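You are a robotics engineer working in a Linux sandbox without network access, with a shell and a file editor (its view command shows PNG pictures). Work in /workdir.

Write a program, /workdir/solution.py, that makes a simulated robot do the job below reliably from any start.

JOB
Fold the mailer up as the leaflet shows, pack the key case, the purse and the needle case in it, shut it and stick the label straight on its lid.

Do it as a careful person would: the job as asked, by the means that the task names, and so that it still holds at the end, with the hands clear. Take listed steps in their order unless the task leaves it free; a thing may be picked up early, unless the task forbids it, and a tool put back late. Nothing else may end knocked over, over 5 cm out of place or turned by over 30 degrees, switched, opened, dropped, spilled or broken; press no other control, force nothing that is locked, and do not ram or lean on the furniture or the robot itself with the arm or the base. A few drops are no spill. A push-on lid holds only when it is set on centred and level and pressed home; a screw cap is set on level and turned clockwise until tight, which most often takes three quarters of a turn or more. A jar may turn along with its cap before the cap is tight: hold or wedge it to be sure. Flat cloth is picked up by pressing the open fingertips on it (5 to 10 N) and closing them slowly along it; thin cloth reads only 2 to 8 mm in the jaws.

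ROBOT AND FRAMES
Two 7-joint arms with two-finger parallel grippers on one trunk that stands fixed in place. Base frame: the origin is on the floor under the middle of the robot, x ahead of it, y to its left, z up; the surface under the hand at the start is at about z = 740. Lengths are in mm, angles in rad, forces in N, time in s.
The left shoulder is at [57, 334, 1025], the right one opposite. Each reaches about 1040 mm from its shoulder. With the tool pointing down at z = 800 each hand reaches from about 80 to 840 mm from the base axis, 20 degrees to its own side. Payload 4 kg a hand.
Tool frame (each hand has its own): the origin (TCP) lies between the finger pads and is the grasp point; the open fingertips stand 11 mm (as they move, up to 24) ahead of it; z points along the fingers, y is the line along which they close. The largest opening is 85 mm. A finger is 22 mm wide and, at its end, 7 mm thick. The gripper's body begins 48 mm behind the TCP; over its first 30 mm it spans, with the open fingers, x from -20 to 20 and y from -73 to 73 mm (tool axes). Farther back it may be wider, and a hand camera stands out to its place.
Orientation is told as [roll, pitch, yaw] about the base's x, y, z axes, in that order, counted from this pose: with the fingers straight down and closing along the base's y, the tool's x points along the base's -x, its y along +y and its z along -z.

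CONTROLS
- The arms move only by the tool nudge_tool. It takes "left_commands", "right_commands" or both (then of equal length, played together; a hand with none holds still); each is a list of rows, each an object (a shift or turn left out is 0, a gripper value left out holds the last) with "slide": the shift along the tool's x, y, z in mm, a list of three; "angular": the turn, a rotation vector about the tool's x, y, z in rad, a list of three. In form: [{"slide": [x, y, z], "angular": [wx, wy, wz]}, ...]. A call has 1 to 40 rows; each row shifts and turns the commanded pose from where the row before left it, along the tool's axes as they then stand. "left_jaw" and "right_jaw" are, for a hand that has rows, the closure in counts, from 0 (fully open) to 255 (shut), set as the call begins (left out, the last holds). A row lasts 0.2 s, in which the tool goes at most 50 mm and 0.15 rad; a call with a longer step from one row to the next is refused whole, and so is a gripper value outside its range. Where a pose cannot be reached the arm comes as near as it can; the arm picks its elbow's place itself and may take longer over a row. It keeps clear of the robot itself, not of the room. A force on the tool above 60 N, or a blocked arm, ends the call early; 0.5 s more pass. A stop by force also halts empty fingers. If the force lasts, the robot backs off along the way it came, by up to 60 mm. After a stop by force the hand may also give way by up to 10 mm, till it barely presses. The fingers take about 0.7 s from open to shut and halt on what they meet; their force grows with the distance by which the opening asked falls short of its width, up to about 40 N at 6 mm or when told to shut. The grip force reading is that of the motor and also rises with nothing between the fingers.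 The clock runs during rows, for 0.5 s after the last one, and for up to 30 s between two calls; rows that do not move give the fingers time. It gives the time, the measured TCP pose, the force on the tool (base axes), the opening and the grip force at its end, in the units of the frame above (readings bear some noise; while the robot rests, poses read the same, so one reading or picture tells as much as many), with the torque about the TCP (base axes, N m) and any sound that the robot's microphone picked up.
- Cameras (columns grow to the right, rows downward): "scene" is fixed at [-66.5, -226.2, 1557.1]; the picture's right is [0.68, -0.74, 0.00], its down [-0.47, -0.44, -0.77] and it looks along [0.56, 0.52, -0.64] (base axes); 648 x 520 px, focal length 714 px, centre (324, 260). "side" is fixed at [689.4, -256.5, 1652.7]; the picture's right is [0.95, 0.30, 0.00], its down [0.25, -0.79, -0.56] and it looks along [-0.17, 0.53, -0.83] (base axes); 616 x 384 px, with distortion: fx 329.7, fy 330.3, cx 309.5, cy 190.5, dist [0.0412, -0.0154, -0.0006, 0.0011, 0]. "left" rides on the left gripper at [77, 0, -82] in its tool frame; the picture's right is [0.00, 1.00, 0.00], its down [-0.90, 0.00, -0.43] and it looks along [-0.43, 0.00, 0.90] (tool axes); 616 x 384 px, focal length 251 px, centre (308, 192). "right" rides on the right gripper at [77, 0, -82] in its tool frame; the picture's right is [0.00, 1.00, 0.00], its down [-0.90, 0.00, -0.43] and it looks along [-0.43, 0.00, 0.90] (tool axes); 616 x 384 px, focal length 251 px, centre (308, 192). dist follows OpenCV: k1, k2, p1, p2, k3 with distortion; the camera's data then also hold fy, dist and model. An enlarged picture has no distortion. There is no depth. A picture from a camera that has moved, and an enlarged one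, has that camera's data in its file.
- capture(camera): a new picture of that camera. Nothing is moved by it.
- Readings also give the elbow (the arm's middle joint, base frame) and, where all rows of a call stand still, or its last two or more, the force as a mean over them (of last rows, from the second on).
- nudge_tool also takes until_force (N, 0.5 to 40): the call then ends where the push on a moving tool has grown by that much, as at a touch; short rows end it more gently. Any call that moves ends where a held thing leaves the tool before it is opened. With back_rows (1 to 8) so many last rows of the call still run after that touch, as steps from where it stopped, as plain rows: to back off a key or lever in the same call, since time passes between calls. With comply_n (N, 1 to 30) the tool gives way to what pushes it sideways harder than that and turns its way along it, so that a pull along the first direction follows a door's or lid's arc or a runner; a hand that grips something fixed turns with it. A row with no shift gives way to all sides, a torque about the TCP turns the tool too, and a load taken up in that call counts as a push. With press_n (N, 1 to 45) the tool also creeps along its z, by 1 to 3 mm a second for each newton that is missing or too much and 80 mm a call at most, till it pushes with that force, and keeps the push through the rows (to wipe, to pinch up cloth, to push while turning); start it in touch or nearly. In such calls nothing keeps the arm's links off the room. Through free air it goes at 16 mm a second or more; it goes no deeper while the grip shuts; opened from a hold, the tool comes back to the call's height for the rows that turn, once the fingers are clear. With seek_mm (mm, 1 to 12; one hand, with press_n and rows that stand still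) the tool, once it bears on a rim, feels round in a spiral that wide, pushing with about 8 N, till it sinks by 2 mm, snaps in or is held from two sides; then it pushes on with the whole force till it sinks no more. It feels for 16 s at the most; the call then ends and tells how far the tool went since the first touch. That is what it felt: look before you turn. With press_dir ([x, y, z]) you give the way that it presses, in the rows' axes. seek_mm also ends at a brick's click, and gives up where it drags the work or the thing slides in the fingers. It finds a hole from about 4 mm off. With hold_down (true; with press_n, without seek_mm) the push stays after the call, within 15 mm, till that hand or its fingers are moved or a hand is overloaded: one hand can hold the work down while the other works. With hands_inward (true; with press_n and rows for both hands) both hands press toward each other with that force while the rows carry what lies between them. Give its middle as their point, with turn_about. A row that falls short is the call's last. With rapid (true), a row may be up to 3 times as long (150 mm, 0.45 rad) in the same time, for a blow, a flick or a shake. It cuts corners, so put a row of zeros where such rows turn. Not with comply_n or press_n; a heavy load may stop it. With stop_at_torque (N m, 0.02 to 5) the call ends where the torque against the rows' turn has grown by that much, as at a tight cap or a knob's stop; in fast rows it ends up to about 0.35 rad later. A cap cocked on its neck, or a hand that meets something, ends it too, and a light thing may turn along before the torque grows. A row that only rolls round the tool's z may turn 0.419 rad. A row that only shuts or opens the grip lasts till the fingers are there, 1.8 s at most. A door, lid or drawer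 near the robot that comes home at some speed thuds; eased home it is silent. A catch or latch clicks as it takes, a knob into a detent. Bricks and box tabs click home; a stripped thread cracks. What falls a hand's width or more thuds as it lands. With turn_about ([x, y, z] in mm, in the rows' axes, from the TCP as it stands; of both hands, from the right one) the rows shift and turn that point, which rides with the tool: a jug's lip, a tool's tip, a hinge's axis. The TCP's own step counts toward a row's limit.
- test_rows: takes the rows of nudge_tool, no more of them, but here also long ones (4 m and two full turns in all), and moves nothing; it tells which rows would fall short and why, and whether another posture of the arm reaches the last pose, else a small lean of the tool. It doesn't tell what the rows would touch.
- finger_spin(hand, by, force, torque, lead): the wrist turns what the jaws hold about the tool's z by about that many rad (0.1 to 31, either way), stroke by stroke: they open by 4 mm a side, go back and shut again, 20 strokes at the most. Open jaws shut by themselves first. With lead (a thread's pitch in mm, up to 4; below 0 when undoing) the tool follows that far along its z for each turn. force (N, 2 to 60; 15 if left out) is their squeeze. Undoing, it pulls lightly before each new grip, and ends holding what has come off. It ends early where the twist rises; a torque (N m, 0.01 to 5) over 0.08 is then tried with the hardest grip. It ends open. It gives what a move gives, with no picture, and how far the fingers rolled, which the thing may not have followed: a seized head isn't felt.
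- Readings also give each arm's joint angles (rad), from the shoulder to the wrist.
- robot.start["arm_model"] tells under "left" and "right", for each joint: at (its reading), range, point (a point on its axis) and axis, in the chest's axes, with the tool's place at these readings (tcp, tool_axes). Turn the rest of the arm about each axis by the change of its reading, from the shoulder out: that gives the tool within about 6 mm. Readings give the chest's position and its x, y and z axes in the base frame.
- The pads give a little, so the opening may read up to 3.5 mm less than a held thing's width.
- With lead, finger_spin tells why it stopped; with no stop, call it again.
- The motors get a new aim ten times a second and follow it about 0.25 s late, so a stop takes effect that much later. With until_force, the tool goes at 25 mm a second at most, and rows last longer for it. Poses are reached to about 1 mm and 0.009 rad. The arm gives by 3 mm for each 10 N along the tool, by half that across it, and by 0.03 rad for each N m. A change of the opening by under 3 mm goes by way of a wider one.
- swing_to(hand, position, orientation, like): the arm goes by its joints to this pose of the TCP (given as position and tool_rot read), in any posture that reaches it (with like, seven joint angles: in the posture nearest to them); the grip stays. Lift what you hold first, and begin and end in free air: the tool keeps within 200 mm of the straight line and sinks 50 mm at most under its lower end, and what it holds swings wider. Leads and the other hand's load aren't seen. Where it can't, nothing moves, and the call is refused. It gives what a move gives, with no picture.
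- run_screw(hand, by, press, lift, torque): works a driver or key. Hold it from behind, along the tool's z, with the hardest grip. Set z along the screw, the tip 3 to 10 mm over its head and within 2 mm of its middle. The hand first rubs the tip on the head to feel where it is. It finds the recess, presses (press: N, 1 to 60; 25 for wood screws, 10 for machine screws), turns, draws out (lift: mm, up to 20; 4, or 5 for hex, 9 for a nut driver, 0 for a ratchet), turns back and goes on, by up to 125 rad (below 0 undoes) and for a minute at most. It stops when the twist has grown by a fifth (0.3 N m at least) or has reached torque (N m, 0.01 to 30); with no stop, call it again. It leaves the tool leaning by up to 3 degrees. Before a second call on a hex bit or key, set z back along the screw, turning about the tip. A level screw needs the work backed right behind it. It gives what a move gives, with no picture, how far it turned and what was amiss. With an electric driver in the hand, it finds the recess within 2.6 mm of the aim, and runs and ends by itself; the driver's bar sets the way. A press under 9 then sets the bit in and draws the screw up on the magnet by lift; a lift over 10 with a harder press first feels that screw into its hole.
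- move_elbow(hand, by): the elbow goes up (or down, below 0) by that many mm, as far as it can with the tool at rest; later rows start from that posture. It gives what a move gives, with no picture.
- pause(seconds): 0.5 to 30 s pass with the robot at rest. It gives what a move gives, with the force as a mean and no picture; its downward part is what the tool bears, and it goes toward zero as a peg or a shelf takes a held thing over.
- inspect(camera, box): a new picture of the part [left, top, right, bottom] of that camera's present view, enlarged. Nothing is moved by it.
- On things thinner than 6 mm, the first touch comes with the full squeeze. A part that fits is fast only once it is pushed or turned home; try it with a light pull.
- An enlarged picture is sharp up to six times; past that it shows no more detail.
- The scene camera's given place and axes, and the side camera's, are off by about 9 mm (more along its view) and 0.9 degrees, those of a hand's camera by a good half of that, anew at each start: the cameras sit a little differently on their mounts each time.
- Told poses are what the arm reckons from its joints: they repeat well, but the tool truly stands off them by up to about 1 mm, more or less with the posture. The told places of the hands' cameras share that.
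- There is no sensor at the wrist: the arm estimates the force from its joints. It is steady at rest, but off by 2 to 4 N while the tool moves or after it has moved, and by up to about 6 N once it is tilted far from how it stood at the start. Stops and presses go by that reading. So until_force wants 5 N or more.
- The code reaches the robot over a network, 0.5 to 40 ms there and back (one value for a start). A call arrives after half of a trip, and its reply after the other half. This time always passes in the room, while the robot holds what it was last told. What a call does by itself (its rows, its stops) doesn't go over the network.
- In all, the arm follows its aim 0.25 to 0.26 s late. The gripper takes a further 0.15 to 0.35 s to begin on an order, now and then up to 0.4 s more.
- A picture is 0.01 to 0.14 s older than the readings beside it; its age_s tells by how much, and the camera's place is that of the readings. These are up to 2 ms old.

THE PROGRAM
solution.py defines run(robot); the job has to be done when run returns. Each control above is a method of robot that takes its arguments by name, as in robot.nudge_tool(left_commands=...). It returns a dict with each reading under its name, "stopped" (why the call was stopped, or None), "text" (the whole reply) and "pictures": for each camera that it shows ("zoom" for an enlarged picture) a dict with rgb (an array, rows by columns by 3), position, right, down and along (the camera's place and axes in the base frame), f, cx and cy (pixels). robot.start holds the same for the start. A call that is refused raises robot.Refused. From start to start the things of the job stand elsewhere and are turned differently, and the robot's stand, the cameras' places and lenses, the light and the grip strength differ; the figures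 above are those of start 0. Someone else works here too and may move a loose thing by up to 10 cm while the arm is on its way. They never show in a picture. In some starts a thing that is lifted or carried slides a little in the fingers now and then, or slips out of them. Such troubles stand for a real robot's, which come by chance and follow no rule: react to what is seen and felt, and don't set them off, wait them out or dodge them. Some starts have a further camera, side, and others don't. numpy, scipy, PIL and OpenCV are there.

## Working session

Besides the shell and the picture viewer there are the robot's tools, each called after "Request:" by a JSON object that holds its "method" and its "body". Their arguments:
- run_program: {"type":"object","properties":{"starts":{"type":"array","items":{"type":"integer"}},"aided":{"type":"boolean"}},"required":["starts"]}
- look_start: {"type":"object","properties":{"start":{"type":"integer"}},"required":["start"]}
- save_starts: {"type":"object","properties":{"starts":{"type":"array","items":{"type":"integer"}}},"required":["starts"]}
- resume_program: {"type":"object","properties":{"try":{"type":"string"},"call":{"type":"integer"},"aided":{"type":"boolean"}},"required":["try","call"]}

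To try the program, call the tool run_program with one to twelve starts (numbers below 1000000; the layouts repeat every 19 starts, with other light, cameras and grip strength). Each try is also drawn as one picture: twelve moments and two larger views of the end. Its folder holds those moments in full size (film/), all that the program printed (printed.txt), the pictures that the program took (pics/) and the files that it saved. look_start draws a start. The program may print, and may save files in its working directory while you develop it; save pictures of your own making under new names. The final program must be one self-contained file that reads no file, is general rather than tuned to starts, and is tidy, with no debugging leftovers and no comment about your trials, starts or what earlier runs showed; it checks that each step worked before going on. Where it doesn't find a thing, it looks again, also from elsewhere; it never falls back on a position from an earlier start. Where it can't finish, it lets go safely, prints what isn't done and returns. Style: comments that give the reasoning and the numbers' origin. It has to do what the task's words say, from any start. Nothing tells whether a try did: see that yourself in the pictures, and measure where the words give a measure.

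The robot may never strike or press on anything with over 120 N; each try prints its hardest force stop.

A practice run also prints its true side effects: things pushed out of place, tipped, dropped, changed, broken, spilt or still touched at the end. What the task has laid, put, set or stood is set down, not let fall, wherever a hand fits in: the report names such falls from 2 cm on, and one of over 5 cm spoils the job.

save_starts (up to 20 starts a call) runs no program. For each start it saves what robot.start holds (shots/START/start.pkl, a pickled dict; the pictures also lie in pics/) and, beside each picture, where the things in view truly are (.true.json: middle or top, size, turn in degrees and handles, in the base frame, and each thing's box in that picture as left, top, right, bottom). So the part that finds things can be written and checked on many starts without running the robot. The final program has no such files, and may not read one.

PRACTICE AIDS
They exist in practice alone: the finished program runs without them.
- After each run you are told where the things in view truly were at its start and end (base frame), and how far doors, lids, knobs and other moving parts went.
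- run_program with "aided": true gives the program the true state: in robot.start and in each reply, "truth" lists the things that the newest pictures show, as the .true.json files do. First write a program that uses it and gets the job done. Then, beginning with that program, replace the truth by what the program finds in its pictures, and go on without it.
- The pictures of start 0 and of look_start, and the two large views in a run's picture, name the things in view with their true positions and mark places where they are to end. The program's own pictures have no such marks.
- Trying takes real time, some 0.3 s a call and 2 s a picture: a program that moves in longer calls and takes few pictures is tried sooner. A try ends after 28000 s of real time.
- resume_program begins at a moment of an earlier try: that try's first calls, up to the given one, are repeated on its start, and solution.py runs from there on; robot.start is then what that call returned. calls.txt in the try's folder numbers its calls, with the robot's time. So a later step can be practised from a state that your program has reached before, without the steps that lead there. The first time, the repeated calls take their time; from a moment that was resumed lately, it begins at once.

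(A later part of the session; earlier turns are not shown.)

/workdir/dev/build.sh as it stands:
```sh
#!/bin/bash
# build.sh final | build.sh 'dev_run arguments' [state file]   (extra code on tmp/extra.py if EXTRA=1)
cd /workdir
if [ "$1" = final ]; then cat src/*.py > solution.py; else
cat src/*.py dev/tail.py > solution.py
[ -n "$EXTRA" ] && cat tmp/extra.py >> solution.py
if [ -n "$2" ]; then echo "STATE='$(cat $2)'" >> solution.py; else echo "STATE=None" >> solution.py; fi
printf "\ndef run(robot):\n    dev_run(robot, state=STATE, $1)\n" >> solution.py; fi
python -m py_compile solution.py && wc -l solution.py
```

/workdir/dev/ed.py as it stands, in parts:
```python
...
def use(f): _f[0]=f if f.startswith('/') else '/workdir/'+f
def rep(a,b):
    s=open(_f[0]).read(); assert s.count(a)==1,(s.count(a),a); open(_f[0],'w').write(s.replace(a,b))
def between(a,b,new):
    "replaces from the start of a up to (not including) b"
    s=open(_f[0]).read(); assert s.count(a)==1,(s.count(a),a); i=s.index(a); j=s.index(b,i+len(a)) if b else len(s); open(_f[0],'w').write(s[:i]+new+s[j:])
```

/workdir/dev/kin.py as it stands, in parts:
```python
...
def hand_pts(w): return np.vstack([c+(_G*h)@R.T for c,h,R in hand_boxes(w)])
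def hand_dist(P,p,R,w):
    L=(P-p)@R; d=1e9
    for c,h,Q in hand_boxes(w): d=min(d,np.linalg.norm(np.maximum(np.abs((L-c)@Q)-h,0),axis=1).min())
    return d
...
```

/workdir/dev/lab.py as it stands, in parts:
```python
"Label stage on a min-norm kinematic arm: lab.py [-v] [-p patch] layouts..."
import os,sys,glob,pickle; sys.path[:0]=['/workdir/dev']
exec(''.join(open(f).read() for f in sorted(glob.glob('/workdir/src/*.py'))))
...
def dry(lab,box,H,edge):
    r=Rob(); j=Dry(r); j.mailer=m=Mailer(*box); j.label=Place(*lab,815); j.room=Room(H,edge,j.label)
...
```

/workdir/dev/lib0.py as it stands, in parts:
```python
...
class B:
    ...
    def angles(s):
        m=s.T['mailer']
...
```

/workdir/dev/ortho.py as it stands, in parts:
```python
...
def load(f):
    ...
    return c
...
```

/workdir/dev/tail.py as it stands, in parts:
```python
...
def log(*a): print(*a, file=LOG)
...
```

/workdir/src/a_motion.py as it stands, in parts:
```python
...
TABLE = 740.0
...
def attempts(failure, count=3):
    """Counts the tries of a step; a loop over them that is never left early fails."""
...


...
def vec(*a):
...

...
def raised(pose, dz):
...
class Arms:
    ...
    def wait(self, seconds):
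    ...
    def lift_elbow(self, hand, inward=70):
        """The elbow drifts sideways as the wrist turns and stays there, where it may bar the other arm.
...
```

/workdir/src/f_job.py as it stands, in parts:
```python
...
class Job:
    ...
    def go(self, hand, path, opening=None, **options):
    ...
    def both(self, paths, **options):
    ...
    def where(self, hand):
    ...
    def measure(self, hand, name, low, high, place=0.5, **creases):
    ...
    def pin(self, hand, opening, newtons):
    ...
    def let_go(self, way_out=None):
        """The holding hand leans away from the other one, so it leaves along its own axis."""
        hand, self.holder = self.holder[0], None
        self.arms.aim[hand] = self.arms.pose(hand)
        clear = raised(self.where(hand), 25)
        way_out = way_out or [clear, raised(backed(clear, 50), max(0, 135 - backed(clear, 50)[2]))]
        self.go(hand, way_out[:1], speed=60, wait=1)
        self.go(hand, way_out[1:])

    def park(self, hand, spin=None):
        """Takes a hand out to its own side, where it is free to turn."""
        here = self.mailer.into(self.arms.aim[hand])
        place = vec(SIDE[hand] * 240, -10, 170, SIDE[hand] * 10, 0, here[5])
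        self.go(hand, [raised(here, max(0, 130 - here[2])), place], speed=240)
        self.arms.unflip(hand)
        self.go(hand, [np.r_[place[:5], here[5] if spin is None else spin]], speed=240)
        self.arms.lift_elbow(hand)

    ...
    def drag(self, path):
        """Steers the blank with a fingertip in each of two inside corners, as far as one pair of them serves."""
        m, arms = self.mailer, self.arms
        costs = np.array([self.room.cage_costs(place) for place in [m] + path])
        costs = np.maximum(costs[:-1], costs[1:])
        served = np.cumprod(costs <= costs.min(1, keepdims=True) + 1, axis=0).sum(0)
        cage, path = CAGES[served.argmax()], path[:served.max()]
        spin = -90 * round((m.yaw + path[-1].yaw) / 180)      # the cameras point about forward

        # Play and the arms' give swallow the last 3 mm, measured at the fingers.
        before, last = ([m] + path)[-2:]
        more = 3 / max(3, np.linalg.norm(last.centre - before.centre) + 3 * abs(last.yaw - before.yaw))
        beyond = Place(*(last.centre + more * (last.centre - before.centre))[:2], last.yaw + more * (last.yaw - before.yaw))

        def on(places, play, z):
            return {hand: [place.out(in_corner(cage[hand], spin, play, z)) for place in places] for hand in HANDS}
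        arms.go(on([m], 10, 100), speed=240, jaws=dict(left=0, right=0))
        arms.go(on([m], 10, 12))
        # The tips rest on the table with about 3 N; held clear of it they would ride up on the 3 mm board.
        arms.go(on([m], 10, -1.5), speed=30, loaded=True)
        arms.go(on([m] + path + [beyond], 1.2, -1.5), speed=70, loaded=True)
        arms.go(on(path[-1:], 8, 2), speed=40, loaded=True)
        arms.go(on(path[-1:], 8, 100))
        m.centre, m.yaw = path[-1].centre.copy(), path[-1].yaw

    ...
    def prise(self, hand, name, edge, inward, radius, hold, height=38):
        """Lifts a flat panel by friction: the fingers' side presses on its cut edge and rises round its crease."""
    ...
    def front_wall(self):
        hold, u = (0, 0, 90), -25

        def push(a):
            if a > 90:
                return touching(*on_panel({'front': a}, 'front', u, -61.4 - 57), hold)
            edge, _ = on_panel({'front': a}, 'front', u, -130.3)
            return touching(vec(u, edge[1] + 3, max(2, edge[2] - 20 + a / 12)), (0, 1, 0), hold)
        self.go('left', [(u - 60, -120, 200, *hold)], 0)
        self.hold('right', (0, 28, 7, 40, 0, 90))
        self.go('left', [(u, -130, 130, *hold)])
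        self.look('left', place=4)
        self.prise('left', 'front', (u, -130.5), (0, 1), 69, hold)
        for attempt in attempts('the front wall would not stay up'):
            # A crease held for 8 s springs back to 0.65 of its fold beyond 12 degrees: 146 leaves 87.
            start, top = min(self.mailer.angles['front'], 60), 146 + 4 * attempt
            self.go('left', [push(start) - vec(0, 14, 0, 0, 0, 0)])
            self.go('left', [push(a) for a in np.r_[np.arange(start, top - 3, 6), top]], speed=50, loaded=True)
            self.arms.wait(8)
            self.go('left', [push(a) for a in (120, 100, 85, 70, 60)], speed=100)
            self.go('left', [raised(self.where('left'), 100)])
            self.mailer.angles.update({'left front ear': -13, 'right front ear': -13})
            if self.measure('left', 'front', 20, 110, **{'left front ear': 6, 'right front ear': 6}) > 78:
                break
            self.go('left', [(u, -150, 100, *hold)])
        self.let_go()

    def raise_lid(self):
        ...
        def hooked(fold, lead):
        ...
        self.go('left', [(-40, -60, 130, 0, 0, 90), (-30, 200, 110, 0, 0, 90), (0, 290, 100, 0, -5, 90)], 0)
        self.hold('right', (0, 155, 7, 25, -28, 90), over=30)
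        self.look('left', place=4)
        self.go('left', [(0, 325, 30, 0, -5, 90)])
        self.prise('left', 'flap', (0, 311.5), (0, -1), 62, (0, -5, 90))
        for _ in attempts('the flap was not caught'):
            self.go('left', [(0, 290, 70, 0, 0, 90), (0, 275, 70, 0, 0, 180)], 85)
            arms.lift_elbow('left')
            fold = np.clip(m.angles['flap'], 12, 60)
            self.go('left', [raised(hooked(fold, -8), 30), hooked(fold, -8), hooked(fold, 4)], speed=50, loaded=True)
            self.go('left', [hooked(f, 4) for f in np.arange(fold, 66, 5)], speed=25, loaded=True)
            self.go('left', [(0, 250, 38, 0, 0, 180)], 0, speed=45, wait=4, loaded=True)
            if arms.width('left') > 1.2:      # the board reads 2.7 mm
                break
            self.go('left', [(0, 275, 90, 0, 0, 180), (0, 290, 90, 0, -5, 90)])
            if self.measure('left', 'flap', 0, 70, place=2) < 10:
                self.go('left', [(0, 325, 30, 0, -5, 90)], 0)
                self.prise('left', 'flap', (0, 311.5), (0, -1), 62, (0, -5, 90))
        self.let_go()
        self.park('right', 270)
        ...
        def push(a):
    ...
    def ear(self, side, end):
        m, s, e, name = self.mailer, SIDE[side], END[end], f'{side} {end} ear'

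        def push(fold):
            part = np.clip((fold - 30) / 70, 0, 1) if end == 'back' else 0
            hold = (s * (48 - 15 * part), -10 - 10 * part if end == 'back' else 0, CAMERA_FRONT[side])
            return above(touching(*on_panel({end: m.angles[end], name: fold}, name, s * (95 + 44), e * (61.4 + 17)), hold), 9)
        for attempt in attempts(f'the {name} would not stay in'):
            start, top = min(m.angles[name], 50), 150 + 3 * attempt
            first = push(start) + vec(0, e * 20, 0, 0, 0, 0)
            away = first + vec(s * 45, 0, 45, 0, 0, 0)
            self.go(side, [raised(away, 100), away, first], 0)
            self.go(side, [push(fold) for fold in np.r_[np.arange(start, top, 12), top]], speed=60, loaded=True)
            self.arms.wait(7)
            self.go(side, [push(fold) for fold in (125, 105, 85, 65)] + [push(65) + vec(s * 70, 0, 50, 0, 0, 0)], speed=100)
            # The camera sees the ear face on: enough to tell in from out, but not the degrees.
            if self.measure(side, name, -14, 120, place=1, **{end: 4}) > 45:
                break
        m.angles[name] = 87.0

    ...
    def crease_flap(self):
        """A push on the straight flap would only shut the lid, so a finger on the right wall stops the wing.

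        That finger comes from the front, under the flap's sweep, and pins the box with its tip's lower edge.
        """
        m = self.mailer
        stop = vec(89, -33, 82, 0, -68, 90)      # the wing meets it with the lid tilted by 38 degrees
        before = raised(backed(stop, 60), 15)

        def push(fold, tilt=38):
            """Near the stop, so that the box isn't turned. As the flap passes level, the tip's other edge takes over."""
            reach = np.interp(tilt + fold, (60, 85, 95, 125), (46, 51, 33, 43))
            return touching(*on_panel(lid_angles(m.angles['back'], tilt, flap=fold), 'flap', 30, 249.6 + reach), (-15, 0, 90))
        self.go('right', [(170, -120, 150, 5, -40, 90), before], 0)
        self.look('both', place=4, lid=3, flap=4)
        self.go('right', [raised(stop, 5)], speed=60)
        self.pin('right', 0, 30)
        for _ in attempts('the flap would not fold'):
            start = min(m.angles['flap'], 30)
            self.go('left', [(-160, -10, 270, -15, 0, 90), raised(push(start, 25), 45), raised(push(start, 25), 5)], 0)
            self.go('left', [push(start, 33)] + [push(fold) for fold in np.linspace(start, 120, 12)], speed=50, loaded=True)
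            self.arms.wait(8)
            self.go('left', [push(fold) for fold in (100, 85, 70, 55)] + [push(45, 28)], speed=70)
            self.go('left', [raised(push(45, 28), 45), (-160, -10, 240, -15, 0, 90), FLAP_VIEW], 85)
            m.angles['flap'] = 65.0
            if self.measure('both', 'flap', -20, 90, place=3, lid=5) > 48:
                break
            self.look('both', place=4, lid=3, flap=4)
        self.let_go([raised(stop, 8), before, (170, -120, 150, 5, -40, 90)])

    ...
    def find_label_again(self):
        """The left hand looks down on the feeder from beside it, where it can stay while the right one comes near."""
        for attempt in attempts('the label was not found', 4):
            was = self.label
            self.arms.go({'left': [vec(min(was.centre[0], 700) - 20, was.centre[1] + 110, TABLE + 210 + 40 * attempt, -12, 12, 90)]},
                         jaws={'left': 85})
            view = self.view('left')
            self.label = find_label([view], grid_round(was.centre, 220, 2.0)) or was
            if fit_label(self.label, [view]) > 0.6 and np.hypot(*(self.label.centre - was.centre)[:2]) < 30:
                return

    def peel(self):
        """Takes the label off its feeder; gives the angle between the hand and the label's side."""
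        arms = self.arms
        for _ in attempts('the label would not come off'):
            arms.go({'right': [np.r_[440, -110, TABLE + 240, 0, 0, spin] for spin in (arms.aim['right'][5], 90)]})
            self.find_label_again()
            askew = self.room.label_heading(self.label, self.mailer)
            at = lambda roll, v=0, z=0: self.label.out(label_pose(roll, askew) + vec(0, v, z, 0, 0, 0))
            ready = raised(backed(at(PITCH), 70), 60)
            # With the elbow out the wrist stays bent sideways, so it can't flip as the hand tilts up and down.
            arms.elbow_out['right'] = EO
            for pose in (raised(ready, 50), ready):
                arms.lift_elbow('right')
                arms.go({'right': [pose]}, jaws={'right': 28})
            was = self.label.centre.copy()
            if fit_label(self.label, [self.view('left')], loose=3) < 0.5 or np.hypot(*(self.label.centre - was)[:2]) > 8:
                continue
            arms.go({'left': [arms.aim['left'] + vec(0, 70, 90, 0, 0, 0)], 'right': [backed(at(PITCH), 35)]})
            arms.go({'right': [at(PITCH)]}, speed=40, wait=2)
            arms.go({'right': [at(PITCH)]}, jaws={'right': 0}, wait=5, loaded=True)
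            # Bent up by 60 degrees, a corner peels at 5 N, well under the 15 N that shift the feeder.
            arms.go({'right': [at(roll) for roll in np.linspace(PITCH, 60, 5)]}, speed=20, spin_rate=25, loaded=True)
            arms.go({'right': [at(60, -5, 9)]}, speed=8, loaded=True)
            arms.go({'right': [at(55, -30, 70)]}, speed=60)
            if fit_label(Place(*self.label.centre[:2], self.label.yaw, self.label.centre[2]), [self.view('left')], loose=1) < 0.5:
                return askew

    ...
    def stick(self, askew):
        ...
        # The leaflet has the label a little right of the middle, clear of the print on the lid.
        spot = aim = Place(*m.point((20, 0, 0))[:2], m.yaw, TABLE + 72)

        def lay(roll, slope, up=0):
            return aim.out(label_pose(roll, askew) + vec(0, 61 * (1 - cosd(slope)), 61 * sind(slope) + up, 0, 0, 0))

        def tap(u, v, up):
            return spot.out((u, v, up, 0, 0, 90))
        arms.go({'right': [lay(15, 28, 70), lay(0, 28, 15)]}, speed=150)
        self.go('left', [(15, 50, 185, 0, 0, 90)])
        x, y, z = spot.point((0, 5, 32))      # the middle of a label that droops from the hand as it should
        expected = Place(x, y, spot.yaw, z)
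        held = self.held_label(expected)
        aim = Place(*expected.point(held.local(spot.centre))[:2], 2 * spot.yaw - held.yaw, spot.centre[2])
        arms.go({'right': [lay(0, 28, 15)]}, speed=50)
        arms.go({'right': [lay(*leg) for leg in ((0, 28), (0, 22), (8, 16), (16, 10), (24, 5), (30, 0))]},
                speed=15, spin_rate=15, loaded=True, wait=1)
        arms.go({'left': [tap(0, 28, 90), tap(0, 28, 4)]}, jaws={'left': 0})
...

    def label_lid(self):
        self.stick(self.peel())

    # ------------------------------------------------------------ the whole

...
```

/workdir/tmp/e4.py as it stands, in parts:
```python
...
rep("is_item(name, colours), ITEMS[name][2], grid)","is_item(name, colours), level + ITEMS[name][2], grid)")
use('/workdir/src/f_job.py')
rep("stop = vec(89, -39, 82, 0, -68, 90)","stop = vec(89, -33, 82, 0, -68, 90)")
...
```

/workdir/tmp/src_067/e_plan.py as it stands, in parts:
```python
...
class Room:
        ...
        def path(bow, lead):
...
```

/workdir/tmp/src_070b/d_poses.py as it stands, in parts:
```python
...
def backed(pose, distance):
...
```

```bash
cd /workdir && python - <<'E'
import sys; sys.path.insert(0,'/workdir/dev')
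from ed import *
use('src/f_job.py')
rep("arms.elbow_out['right'] = EO","arms.elbow_out['right'] = 50 + (self.label.yaw + askew + 90) / 2")
rep('''        m, arms = self.mailer, self.arms
        self.go('left', [(-120, 60, 230, 0, 0, 90)], 85)
''','''        m, arms = self.mailer, self.arms
        arms.elbow_out['right'] = 50
        arms.lift_elbow('right')
        self.go('left', [(-120, 60, 230, 0, 0, 90)], 85)
''')
E
cat > tmp/l2.py <<'E'
import sys; sys.path.insert(0,'/workdir/dev')
exec(open('/workdir/dev/lab.py').read().split("if __name__")[0])
for n in (13,4):
    P=pickle.load(open('/workdir/tmp/plans.pkl','rb'))[n]; r,k=dry(P['lab'],(*P['C'],P['B'][2]),P['H'],P['edge'])
    for l in r.log[::2]:
        (p,R,w),(q,Q,v)=l[6]['left'],l[6]['right']; a=p+kin.hand_pts(w)@R.T; d=kin.hand_dist(a,q,Q,v)
        if d<26: print(n,l[0],p,q,'%.0f'%d, a[np.argmin([kin.hand_dist(x[None],q,Q,v) for x in a])])
E
python tmp/l2.py | awk 'NR%3==1'
```

```text
13 peel [675.  92. 973.] [658.   7. 969.] 1 [ 592.   90. 1023.]
13 stick [627. 213. 840.] [554. 240. 839.] 24 [571. 200. 924.]
```

```bash
cd /workdir && python - <<'E'
import sys; sys.path.insert(0,'/workdir/dev')
from ed import *
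use('src/f_job.py')
rep("vec(min(was.centre[0], 700) - 20, was.centre[1] + 110, TABLE + 210 + 40 * attempt, -12, 12, 90)","vec(min(was.centre[0], 730) - 10, was.centre[1] + 120, TABLE + 210 + 40 * attempt, -12, 12, 90)")
rep("for pose in (raised(ready, 50), ready):","for pose in (raised(ready, 30), ready):")
E
python dev/lab.py 2>&1 | cut -c1-250
```

```text
0 [676. -28. -54.] k0 t81 | peel sw -19..79 J4 1.29..2.38 J5 -0.5..3.1 J6 0.66..1.56 J7 -1.9..0.8 elbow z 1038 y -538 miss 0 hands 141 | stick sw 41..57 J4 0.95..1.77 J5 1.5..2.3 J6 0.79..1.73 J7 -0.7..0.4 elbow z 1040 y -382 miss 0 hands 32
1 [719.  -3. -98.] k20 t82 | peel sw -19..66 J4 1.29..2.06 J5 -0.5..2.7 J6 0.94..1.56 J7 -1.9..0.4 elbow z 1118 y -402 miss 0 hands 84 | stick sw 41..55 J4 1.44..2.12 J5 1.7..2.6 J6 0.82..1.67 J7 -0.9..-0.3 elbow z 1080 y -308 miss 0 hands 32
2 [775.  88. -72.] k15 t80 | peel sw -19..74 J4 0.95..1.93 J5 -0.5..2.9 J6 0.66..1.54 J7 -1.9..0.9 elbow z 1040 y -437 miss 0 hands 130 | stick sw -22..35 J4 1.31..2.05 J5 1.1..1.8 J6 0.20..1.04 J7 -1.3..0.6 elbow z 1114 y -262 miss 0 hands 31
3 [576.   4. -78.] k5 t86 | peel sw -15..64 J4 1.39..2.40 J5 -0.4..2.6 J6 1.01..1.96 J7 -2.1..0.6 elbow z 1128 y -416 miss 0 hands 111 | stick sw 33..49 J4 0.82..1.84 J5 1.6..2.2 J6 1.13..1.67 J7 -0.7..-0.3 elbow z 1037 y -284 miss 0 hands 37
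4 [ 728.  -20. -128.] k30 t79 | peel sw -19..52 J4 1.29..1.78 J5 -0.5..2.3 J6 0.92..1.53 J7 -1.9..0.4 elbow z 1158 y -402 miss 0 hands 57 | stick sw 37..48 J4 1.52..2.29 J5 1.8..2.8 J6 1.01..1.59 J7 -1.0..-0.7 elbow z 1102 y -317 miss 0 hands 25
5 [ 587.   20. -124.] k25 t80 | peel sw -19..50 J4 1.29..1.85 J5 -0.5..2.1 J6 1.10..1.74 J7 -1.9..0.4 elbow z 1175 y -402 miss 0 hands 48 | stick sw 40..52 J4 1.53..2.21 J5 1.7..2.7 J6 1.14..1.64 J7 -0.9..-0.7 elbow z 1090 y -294 miss 0 hands 24
6 [733. -69. -87.] k-5 t81 | peel sw -19..61 J4 1.27..1.98 J5 -0.5..2.5 J6 1.11..1.66 J7 -1.9..0.4 elbow z 1150 y -402 miss 0 hands 65 | stick sw 32..48 J4 0.77..1.50 J5 1.5..2.1 J6 1.21..1.68 J7 -0.7..0.0 elbow z 1033 y -279 miss 0 hands 37
7 [584.  -4. -72.] k0 t80 | peel sw -19..63 J4 1.29..2.44 J5 -0.5..2.7 J6 0.88..1.95 J7 -1.9..0.4 elbow z 1126 y -408 miss 0 hands 110 | stick sw 34..50 J4 0.95..1.85 J5 1.6..2.2 J6 1.14..1.68 J7 -0.7..-0.2 elbow z 1052 y -290 miss 0 hands 38
8 [670.  39. -60.] k10 t82 | peel sw -20..82 J4 1.25..2.28 J5 -0.5..3.0 J6 0.52..1.59 J7 -1.9..0.8 elbow z 1047 y -500 miss 0 hands 135 | stick sw 20..56 J4 1.14..1.84 J5 1.4..2.4 J6 0.48..1.66 J7 -0.8..0.5 elbow z 1059 y -339 miss 0 hands 33
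9 [695. -72. -91.] k10 t81 | peel sw -19..61 J4 1.29..2.24 J5 -0.5..2.7 J6 0.96..1.66 J7 -1.9..0.4 elbow z 1137 y -405 miss 0 hands 92 | stick sw 35..49 J4 1.23..1.90 J5 1.6..2.4 J6 0.96..1.65 J7 -0.9..-0.2 elbow z 1079 y -345 miss 0 hands 30
10 [ 672.  -24. -120.] k25 t81 | peel sw -19..61 J4 1.29..1.92 J5 -0.5..2.4 J6 1.09..1.75 J7 -1.9..0.4 elbow z 1148 y -402 miss 0 hands 68 | stick sw 36..48 J4 1.53..2.21 J5 1.8..2.7 J6 1.07..1.61 J7 -1.0..-0.7 elbow z 1100 y -288 miss 0 hands 24
11 [ 641.   -2. -107.] k25 t80 | peel sw -19..65 J4 1.29..2.14 J5 -0.5..2.6 J6 0.98..1.80 J7 -1.9..0.4 elbow z 1132 y -402 miss 0 hands 81 | stick sw 37..49 J4 1.53..2.21 J5 1.9..2.7 J6 0.97..1.62 J7 -0.9..-0.6 elbow z 1097 y -298 miss 0 hands 27
12 [652.   0. -78.] k5 t82 | peel sw -19..65 J4 1.29..2.28 J5 -0.5..2.7 J6 0.86..1.73 J7 -1.9..0.4 elbow z 1119 y -405 miss 0 hands 100 | stick sw 41..56 J4 1.10..1.78 J5 1.6..2.4 J6 1.02..1.72 J7 -0.8..-0.1 elbow z 1054 y -296 miss 0 hands 37
13 [ 785.  -23. -117.] k25 t83 | peel sw -19..65 J4 1.20..1.77 J5 -0.5..2.5 J6 0.98..1.49 J7 -1.9..0.4 elbow z 1125 y -402 miss 0 hands 37 | stick sw 41..54 J4 1.38..2.21 J5 1.7..2.7 J6 0.88..1.64 J7 -0.9..-0.3 elbow z 1086 y -296 miss 0 hands 30
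14 [600. -50. -90.] k15 t81 | peel sw -19..61 J4 1.29..2.47 J5 -0.5..2.7 J6 0.93..1.92 J7 -1.9..0.4 elbow z 1128 y -420 miss 0 hands 100 | stick sw 37..51 J4 1.34..2.02 J5 1.8..2.5 J6 0.96..1.65 J7 -0.9..-0.4 elbow z 1085 y -347 miss 0 hands 29
15 [ 758.   -6. -104.] k20 t83 | peel sw -19..68 J4 1.26..1.91 J5 -0.5..2.6 J6 0.98..1.51 J7 -1.9..0.4 elbow z 1120 y -402 miss 0 hands 69 | stick sw 40..55 J4 1.44..2.12 J5 1.6..2.6 J6 0.85..1.67 J7 -0.9..-0.2 elbow z 1081 y -293 miss 0 hands 29
16 [768.  -4. -90.] k20 t78 | peel sw -19..59 J4 1.24..2.03 J5 -0.5..2.9 J6 0.63..1.46 J7 -1.9..0.5 elbow z 1113 y -424 miss 0 hands 104 | stick sw 36..49 J4 1.44..2.12 J5 1.6..2.6 J6 0.73..1.63 J7 -0.9..0.1 elbow z 1094 y -338 miss 0 hands 27
17 [604.  60. -66.] k5 t81 | peel sw -21..67 J4 1.16..2.38 J5 -0.5..2.9 J6 1.03..1.71 J7 -1.9..0.4 elbow z 1092 y -433 miss 0 hands 120 | stick sw 32..48 J4 0.76..1.73 J5 1.6..2.2 J6 0.96..1.54 J7 -0.6..0.0 elbow z 1032 y -281 miss 0 hands 35
18 [641.  30. -69.] k-5 t80 | peel sw -19..65 J4 1.27..2.23 J5 -0.5..2.7 J6 0.94..1.78 J7 -1.9..0.4 elbow z 1124 y -402 miss 0 hands 105 | stick sw 32..48 J4 0.70..1.62 J5 1.6..2.1 J6 1.18..1.68 J7 -0.6..0.0 elbow z 1023 y -253 miss 0 hands 37
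```

```bash
cd /workdir && python dev/lab.py -v 2 2>&1 | cut -c1-250
```

```text
2 [775.  88. -72.] k15 t80 | peel sw -19..74 J4 0.95..1.93 J5 -0.5..2.9 J6 0.66..1.54 J7 -1.9..0.9 elbow z 1040 y -437 miss 0 hands 130 | stick sw -22..35 J4 1.31..2.05 J5 1.1..1.8 J6 0.20..1.04 J7 -1.3..0.6 elbow z 1114 y -262 miss 0 hands 31
peel nudge [ 440. -110. 1004.] [  0.   0. 109.] [ 170. -232. 1419.] [0.77, 0.35, 0.34, 1.58, -0.12, 1.23, -1.64] sw -8
peel nudge [ 440. -110. 1004.] [  0.   0. 155.] [ 201. -285. 1419.] [0.35, 0.36, -0.24, 1.56, 0.09, 1.23, -1.04] sw 6
peel nudge [ 440. -110. 1004.] [   0.    0. -159.] [ 244. -339. 1403.] [-0.01, 0.46, -0.81, 1.55, 0.35, 1.28, -0.48] sw 23
peel elbow 300 [ 440. -110. 1004.] [   0.    0. -159.] [ 226. -319. 1411.] [0.1, 0.42, -0.61, 1.55, 0.25, 1.25, -0.39] sw 16
peel nudge [ 440. -110. 1004.] [  0.   0. -90.] [ 326. -402. 1343.] [-0.22, 0.73, -1.38, 1.54, 0.72, 1.46, 0.39] sw 50
peel elbow -49 [ 440. -110. 1004.] [  0.   0. -90.] [ 374. -417. 1291.] [-0.23, 0.9, -1.62, 1.54, 0.9, 1.63, 0.22] sw 67
peel nudge [531. -41. 983.] [ 27.  10. -76.] [ 383. -437. 1273.] [-0.28, 0.95, -1.62, 1.77, 1.37, 1.19, 0.21] sw 67
peel nudge [662.  59. 946.] [ 69.   5. -58.] [ 457. -403. 1143.] [-0.16, 1.3, -1.35, 1.9, 2.68, 1.02, -0.22] sw 71
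peel nudge [662.  59. 916.] [ 69.   5. -58.] [ 465. -401. 1116.] [-0.15, 1.37, -1.32, 1.9, 2.76, 1.05, -0.24] sw 72
peel nudge [689.  77. 843.] [ 69.   5. -58.] [ 477. -382. 1051.] [-0.1, 1.52, -1.25, 1.77, 2.92, 1.0, -0.26] sw 74
peel nudge [716.  96. 831.] [ 69.   5. -58.] [ 479. -365. 1040.] [-0.06, 1.55, -1.24, 1.64, 2.92, 0.92, -0.24] sw 74
peel nudge [734. 101. 851.] [ 29.  13. -64.] [ 465. -288. 1130.] [0.13, 1.33, -1.31, 0.95, 1.35, 0.97, 0.89] sw 72
peel nudge [702.  91. 920.] [ 34.  12. -63.] [ 448. -323. 1187.] [0.04, 1.19, -1.32, 1.18, 1.4, 0.93, 0.71] sw 68
stick elbow 52 [702.  91. 920.] [ 34.  12. -63.] [ 421. -302. 1240.] [0.1, 1.05, -1.01, 1.18, 1.09, 0.74, 0.81] sw 50
stick nudge [608. 187. 923.] [ 58.   5. -74.] [ 199.  -53. 1309.] [1.12, 0.82, 0.27, 1.56, 1.73, 0.38, -0.8] sw -11
stick nudge [551. 244. 857.] [ 88.   0. -79.] [ 120.   73. 1132.] [1.44, 1.31, 0.39, 1.39, 1.82, 1.03, -1.25] sw -21
stick nudge [550. 244. 834.] [ 59.   7. -81.] [ 182.   14. 1234.] [1.25, 1.05, 0.19, 1.42, 1.6, 0.63, -0.92] sw -8
stick nudge [553. 244. 839.] [ 53.   9. -82.] [ 203.   -6. 1252.] [1.17, 1.0, 0.11, 1.39, 1.46, 0.58, -0.73] sw -4
stick nudge [533. 239. 854.] [ 53.   9. -82.] [ 190.  -13. 1269.] [1.2, 0.95, 0.11, 1.44, 1.46, 0.6, -0.74] sw -4
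stick nudge [460.  70. 971.] [ 53.   9. -82.] [ 123. -160. 1404.] [1.25, 0.44, 0.16, 2.05, 1.64, 0.59, -0.91] sw -4
```

```bash
cd /workdir && python - <<'E'
import sys; sys.path.insert(0,'/workdir/dev')
from ed import *
use('src/f_job.py')
rep('''        arms.elbow_out['right'] = 50
        arms.lift_elbow('right')
''','')
rep('''        arms.go({'right': [lay(15, 28, 70), lay(0, 28, 15)]}, speed=150)
''','''        arms.elbow_out['right'] = 50
        arms.go({'right': [lay(15, 28, 70), lay(0, 28, 15)]}, speed=150, spin_rate=20)      # fast turns swing the elbow in
''')
E
python dev/lab.py 2>&1 | cut -c1-250 | sed 's/peel.*| stick/stick/'
```

```text
0 [676. -28. -54.] k0 t83 | stick sw 41..57 J4 0.95..1.77 J5 1.5..2.3 J6 0.79..1.74 J7 -0.7..0.6 elbow z 1040 y -406 miss 0 hands 35
1 [719.  -3. -98.] k20 t81 | stick sw 45..61 J4 1.44..2.12 J5 1.8..2.7 J6 1.02..1.69 J7 -0.8..-0.2 elbow z 1073 y -341 miss 0 hands 29
2 [775.  88. -72.] k15 t80 | stick sw 40..64 J4 1.24..2.02 J5 1.5..2.5 J6 0.86..1.68 J7 -0.9..0.6 elbow z 1078 y -315 miss 0 hands 29
3 [576.   4. -78.] k5 t87 | stick sw 41..60 J4 0.82..1.86 J5 1.7..2.3 J6 1.27..1.77 J7 -0.7..-0.2 elbow z 1025 y -316 miss 0 hands 31
4 [ 728.  -20. -128.] k30 t81 | stick sw 37..49 J4 1.49..2.29 J5 1.8..2.8 J6 1.01..1.59 J7 -1.0..-0.6 elbow z 1102 y -317 miss 0 hands 22
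5 [ 587.   20. -124.] k25 t82 | stick sw 41..54 J4 1.53..2.21 J5 1.7..2.7 J6 1.16..1.64 J7 -0.9..-0.7 elbow z 1087 y -296 miss 0 hands 24
6 [733. -69. -87.] k-5 t80 | stick sw 40..56 J4 0.77..1.50 J5 1.6..2.2 J6 1.33..1.79 J7 -0.6..0.0 elbow z 1022 y -296 miss 0 hands 34
7 [584.  -4. -72.] k0 t80 | stick sw 41..58 J4 0.95..1.86 J5 1.7..2.3 J6 1.26..1.74 J7 -0.7..-0.1 elbow z 1039 y -320 miss 0 hands 38
8 [670.  39. -60.] k10 t84 | stick sw 37..57 J4 1.14..1.84 J5 1.4..2.4 J6 0.67..1.67 J7 -0.8..0.6 elbow z 1057 y -369 miss 0 hands 30
9 [695. -72. -91.] k10 t80 | stick sw 41..56 J4 1.23..1.90 J5 1.7..2.4 J6 1.08..1.70 J7 -0.8..-0.1 elbow z 1067 y -362 miss 0 hands 30
10 [ 672.  -24. -120.] k25 t82 | stick sw 43..58 J4 1.53..2.21 J5 1.8..2.7 J6 1.17..1.65 J7 -0.9..-0.6 elbow z 1083 y -303 miss 0 hands 24
11 [ 641.   -2. -107.] k25 t81 | stick sw 46..61 J4 1.52..2.21 J5 1.9..2.8 J6 1.14..1.67 J7 -0.8..-0.5 elbow z 1074 y -331 miss 0 hands 24
12 [652.   0. -78.] k5 t81 | stick sw 43..60 J4 1.10..1.78 J5 1.7..2.4 J6 1.18..1.73 J7 -0.7..-0.0 elbow z 1051 y -331 miss 0 hands 37
13 [ 785.  -23. -117.] k25 t82 | stick sw 44..61 J4 1.34..2.21 J5 1.8..2.8 J6 1.05..1.66 J7 -0.9..-0.3 elbow z 1079 y -310 miss 0 hands 27
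14 [600. -50. -90.] k15 t81 | stick sw 42..56 J4 1.34..2.02 J5 1.8..2.5 J6 1.07..1.69 J7 -0.8..-0.4 elbow z 1073 y -366 miss 0 hands 34
15 [ 758.   -6. -104.] k20 t81 | stick sw 45..62 J4 1.43..2.12 J5 1.8..2.7 J6 1.06..1.69 J7 -0.8..-0.1 elbow z 1072 y -323 miss 0 hands 27
16 [768.  -4. -90.] k20 t79 | stick sw 36..51 J4 1.44..2.12 J5 1.6..2.6 J6 0.73..1.63 J7 -0.9..0.1 elbow z 1094 y -345 miss 0 hands 29
17 [604.  60. -66.] k5 t82 | stick sw 43..63 J4 0.76..1.75 J5 1.7..2.4 J6 1.15..1.70 J7 -0.6..0.1 elbow z 1016 y -319 miss 0 hands 35
18 [641.  30. -69.] k-5 t81 | stick sw 42..61 J4 0.70..1.63 J5 1.7..2.3 J6 1.33..1.84 J7 -0.6..0.1 elbow z 1010 y -285 miss 0 hands 39
```

```bash
cd /workdir && python - <<'E'
import sys; sys.path.insert(0,'/workdir/dev')
from ed import *
use('src/f_job.py')
# let_go
between('''        clear = raised(self.where(hand), 25)
''','''    def park(''','''        clear = raised(self.where(hand), 25)      # the arm's give under the push takes up most of this
        self.go(hand, [clear], speed=60, wait=1)
        self.go(hand, way_out or [raised(backed(clear, 50), max(0, 135 - backed(clear, 50)[2]))])

''')
rep("self.let_go([raised(stop, 8), before, (170, -120, 150, 5, -40, 90)])","self.let_go([before, (170, -120, 150, 5, -40, 90)])")
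rep("stop = vec(89, -33, 82, 0, -68, 90)","stop = vec(92.5, -33, 82, 0, -68, 90)")
rep("self.pin('right', 0, 30)\n        for _ in attempts('the flap would not fold')","self.pin('right', 0, 29)\n        for _ in attempts('the flap would not fold')")
rep("np.linspace(start, 120, 12)]","np.linspace(start, 108, 11)]")
rep("for fold in (100, 85, 70, 55)] + [push(45, 28)]","for fold in (95, 80, 65, 50)] + [push(40, 28)]")
rep("[raised(push(45, 28), 45), (-160","[raised(push(40, 28), 45), (-160")
rep("m.angles['flap'] = 65.0","m.angles['flap'] = 60.0")
# front wall
between('''        self.prise('left', 'front', (u, -130.5), (0, 1), 69, hold)
''','''            self.arms.wait(8)
            self.go('left', [push(a) for a in (120''','''        for attempt in attempts('the front wall would not stay up'):
            if self.mailer.angles['front'] < 45:
                self.prise('left', 'front', (u, -130.5), (0, 1), 69, hold)
            # A crease held for 8 s springs back to 0.65 of its fold beyond 12 degrees: 146 leaves 87.
            top = 146 + 4 * attempt
            self.go('left', [push(10) - vec(0, 14, 0, 0, 0, 0)])
            self.go('left', [push(a) for a in np.r_[np.arange(10, top - 3, 6), top]], speed=50, loaded=True)
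''')
rep("if self.measure('left', 'front', 20, 110,","if self.measure('left', 'front', 0, 110,")
rep('''            fold = np.clip(m.angles['flap'], 12, 60)
            self.go('left', [raised(hooked(fold, -8), 30), hooked(fold, -8), hooked(fold, 4)], speed=50, loaded=True)
            self.go('left', [hooked(f, 4) for f in np.arange(fold, 66, 5)], speed=25, loaded=True)
''','''            self.go('left', [raised(hooked(12, -8), 30), hooked(12, -8), hooked(12, 4)], speed=50, loaded=True)
            self.go('left', [hooked(fold, 4) for fold in range(12, 66, 5)], speed=25, loaded=True)
''')
between('''            start, top = min(m.angles[name], 50), 150 + 3 * attempt
''','''            if self.measure(side, name, -14''','''            top = 150 + 3 * attempt
            first = push(-13) + vec(0, e * 20, 0, 0, 0, 0)
            away = first + vec(s * 45, 0, 45, 0, 0, 0)
            self.go(side, [raised(away, 100), away, first], 0)
            self.go(side, [push(fold) for fold in np.r_[np.arange(-13, top, 12), top]], speed=60, loaded=True)
            self.arms.wait(7)
            self.go(side, [push(fold) for fold in (125, 105, 85, 65)] + [push(65) + vec(s * 70, 0, 50, 0, 0, 0)], speed=100)
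            if end == 'front':      # from there the camera would see an ear that stands out only edge on
                self.go(side, [push(65) + vec(s * 70, -60, 65, 0, 0, 0)])
            # The camera sees the ear face on: enough to tell in from out, but not the degrees.
''')
rep('''    def label_lid(self):
        self.stick(self.peel())
''','''    def label_lid(self):
        self.stick(self.peel())
        self.both({'left': [(-150, -50, 260, 0, 0, 90)]})
''')
E
grep -n "angles\[name\]\|'left front ear'" src/f_job.py; cat dev/rec.py | head -30; cat dev/lib.py 2>/dev/null | head; cat tmp/r0.txt
```

```text
333:            self.mailer.angles.update({'left front ear': -13, 'right front ear': -13})
334:            if self.measure('left', 'front', 0, 110, **{'left front ear': 6, 'right front ear': 6}) > 78:
421:        m.angles[name] = 87.0
import sys,pickle,re; sys.path.insert(0,'/workdir/dev')
from lib import *
exec(re.search(r'TRUE = .*',open('/workdir/dev/tail.py').read())[0]); _t=open('/workdir/dev/tail.py').read(); exec(_t[_t.index('def true_mailer'):_t.index('class Dev')])
def records(run):
    R=pickle.load(open(run+'/records.pkl','rb'))
    fs=sorted(glob.glob(run+'/pics/*_left.png')+glob.glob(run+'/pics/*_right.png')); fs=[f[:-4] for f in fs if not f.split('/')[-1].startswith('000')]
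    for r,f in zip(R,fs): assert f.endswith(r['hand']); r['file']=f
    return R
def rview(r,cam=None):
    if cam is None: cam=Camera(); cam.mount=r['mount'].copy(); cam.table=r['table']
    return view(r['file'],cam,r['w'])
def believed(r,key='belief'):
    m=Mailer(*r[key][:3]); m.angles=dict(r[key][3]); return m
def truly(r):
    t=true_mailer(r['truth']); b=believed(r,'after' if 'after' in r else 'belief')
    if t: b.centre,b.yaw=t.centre,t.yaw; b.angles.update(t.angles)
    return b
import json,glob,numpy as np,cv2,sys,time
exec(''.join(open(f).read() for f in sorted(glob.glob('/workdir/src/[a-e]_*.py'))))
np.set_printoptions(precision=1,suppress=True,linewidth=200)
def pic(f):
    c=json.load(open(f+'.json')); c['rgb']=np.ascontiguousarray(cv2.imread(f+'.png')[:,:,::-1]); return c
def view(f,cam,w=None):
    c=pic(f); v=View(c,cam,c.get('w',0) if w is None else w); v.rgb=c['rgb']; v.meta=c; return v
def true_pose(T):
    "blank pose from the hinges' pivots"
    t=T['mailer']; yaw=t['yaw']; P=[];Q=[]
front_wall look1                   n12  mean [-1.2  0.3  0.1] sd [1.3 1.  0.3] max [3.5 1.7 0.6]
front_wall front                   n26  mean [-1.3  0.4  0.2] sd [1.2 0.7 0.2] max [3.5 1.9 0.8] front -1..19 lfe -10..-1 rfe -13..-0
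raise_lid look1                    n11  mean [1.6 1.5 0.3] sd [0.8 1.5 0.2] max [3.2 3.  0.5]
raise_lid flap                     n11  mean [1.9 2.4 0.3] sd [0.9 1.6 0.2] max [3.4 4.2 0.6] flap -5..4
raise_lid back                     n11  mean [0.6 0.1 0.3] sd [1.2 1.8 0.3] max [2.6 3.8 0.8] back -5..0 lid -1..6 flap -11..2
back_wall back                     n11  mean [-0.5 -0.5  0.4] sd [0.8 1.7 0.4] max [1.7 2.6 1.1] back -4..1 lid -2..5 flap -11..3
ear_left_back left back ear        n11  mean [ 0.4 -0.1  0.2] sd [0.7 0.9 0.3] max [2.  1.9 0.6] lbe -16..-1 back -4..6
ear_left_front left front ear      n11  mean [0.4 0.9 0.1] sd [0.8 0.6 0.2] max [1.7 1.5 0.4] lfe -16..29 front -1..6
ear_right_back right back ear      n11  mean [-0.3  0.1 -0.2] sd [0.7 0.5 0.3] max [1.2 1.2 0.7] rbe -6..1 back -2..1
ear_right_front right front ear    n13  mean [-0.1  0.6 -0.2] sd [0.6 0.5 0.3] max [1.4 1.5 0.8] rfe -95..6 front -2..2
side_wall_right look1              n10  mean [-0.7  1.2 -0.3] sd [0.8 1.2 0.4] max [1.8 3.  0.9]
side_wall_right right inner        n10  mean [-0.8  0.6 -0.1] sd [1.2 0.9 0.2] max [3.2 2.4 0.5] ri -6..4
side_wall_right right outer        n10  mean [-0.8  1.  -0.2] sd [1.2 0.9 0.3] max [3.3 1.9 0.8] ri 1..16
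side_walls look1                   n10  mean [-0.1  2.  -0.4] sd [0.9 1.9 1.2] max [1.7 5.3 2.7]
side_wall_left look1               n10  mean [0.1 2.  0.6] sd [0.8 0.8 0.2] max [1.5 3.  0.9]
side_wall_left left inner          n10  mean [0.2 1.  0.3] sd [0.5 0.6 0.3] max [1.1 2.1 0.9] li -3..3
side_wall_left left outer          n10  mean [0.2 1.3 0.2] sd [0.6 0.4 0.3] max [1.3 2.  0.8] li -1..15
pack_all look1                     n40  mean [ 0.3 -0.5  0.3] sd [1.4 1.  0.4] max [3.  2.5 1.1] lid 1..4 back -3..-1
wings lid                          n10  mean [ 0.7 -0.1  0.4] sd [1.2 1.  0.2] max [2.9 2.1 0.7] lid -1..3
shut look2                         n22  mean [ 0.1 -0.2  0.2] sd [0.9 0.6 0.4] max [1.6 1.4 0.9] flap -7..22 lid -3..15
shut flap                          n12  mean [ 0.5 -0.1  0.3] sd [1.3 0.6 0.4] max [2.6 1.5 0.8] flap -4..8 lid -3..11
shut look1                         n10  mean [ 0.7 -0.3 -0. ] sd [1.3 0.5 0.3] max [2.9 1.3 0.6] back -2..0 lid -4..12
shut lid                           n8   mean [0.7 2.7 0.6] sd [1.4 7.  0.6] max [ 3.4 21.1  1.7] lid -3..10
label_lid look1                    n5   mean [-1.1  0.8  0.2] sd [0.7 0.7 0.3] max [2.3 1.4 0.6]
```

```bash
cd /workdir && python dev/sweep.py 5 13 2>&1 | cut -c1-400; dev/build.sh "" && cp -r src tmp/src_071; mkdir -p tmp/alt && cat > tmp/pa2.py <<'E'
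import lib
exec(open('/workdir/tmp/pa.py').read(), vars(lib))
card_edges=lib.card_edges
E
(python dev/replay.py -p tmp/pa2.py runs/070_start* > tmp/r1.txt 2>&1 &)
```

```text
5 feeder {'true_wall_back': 11} over {}
5 t630 
13 feeder {} over {}
13 t630 
2014 solution.py
```

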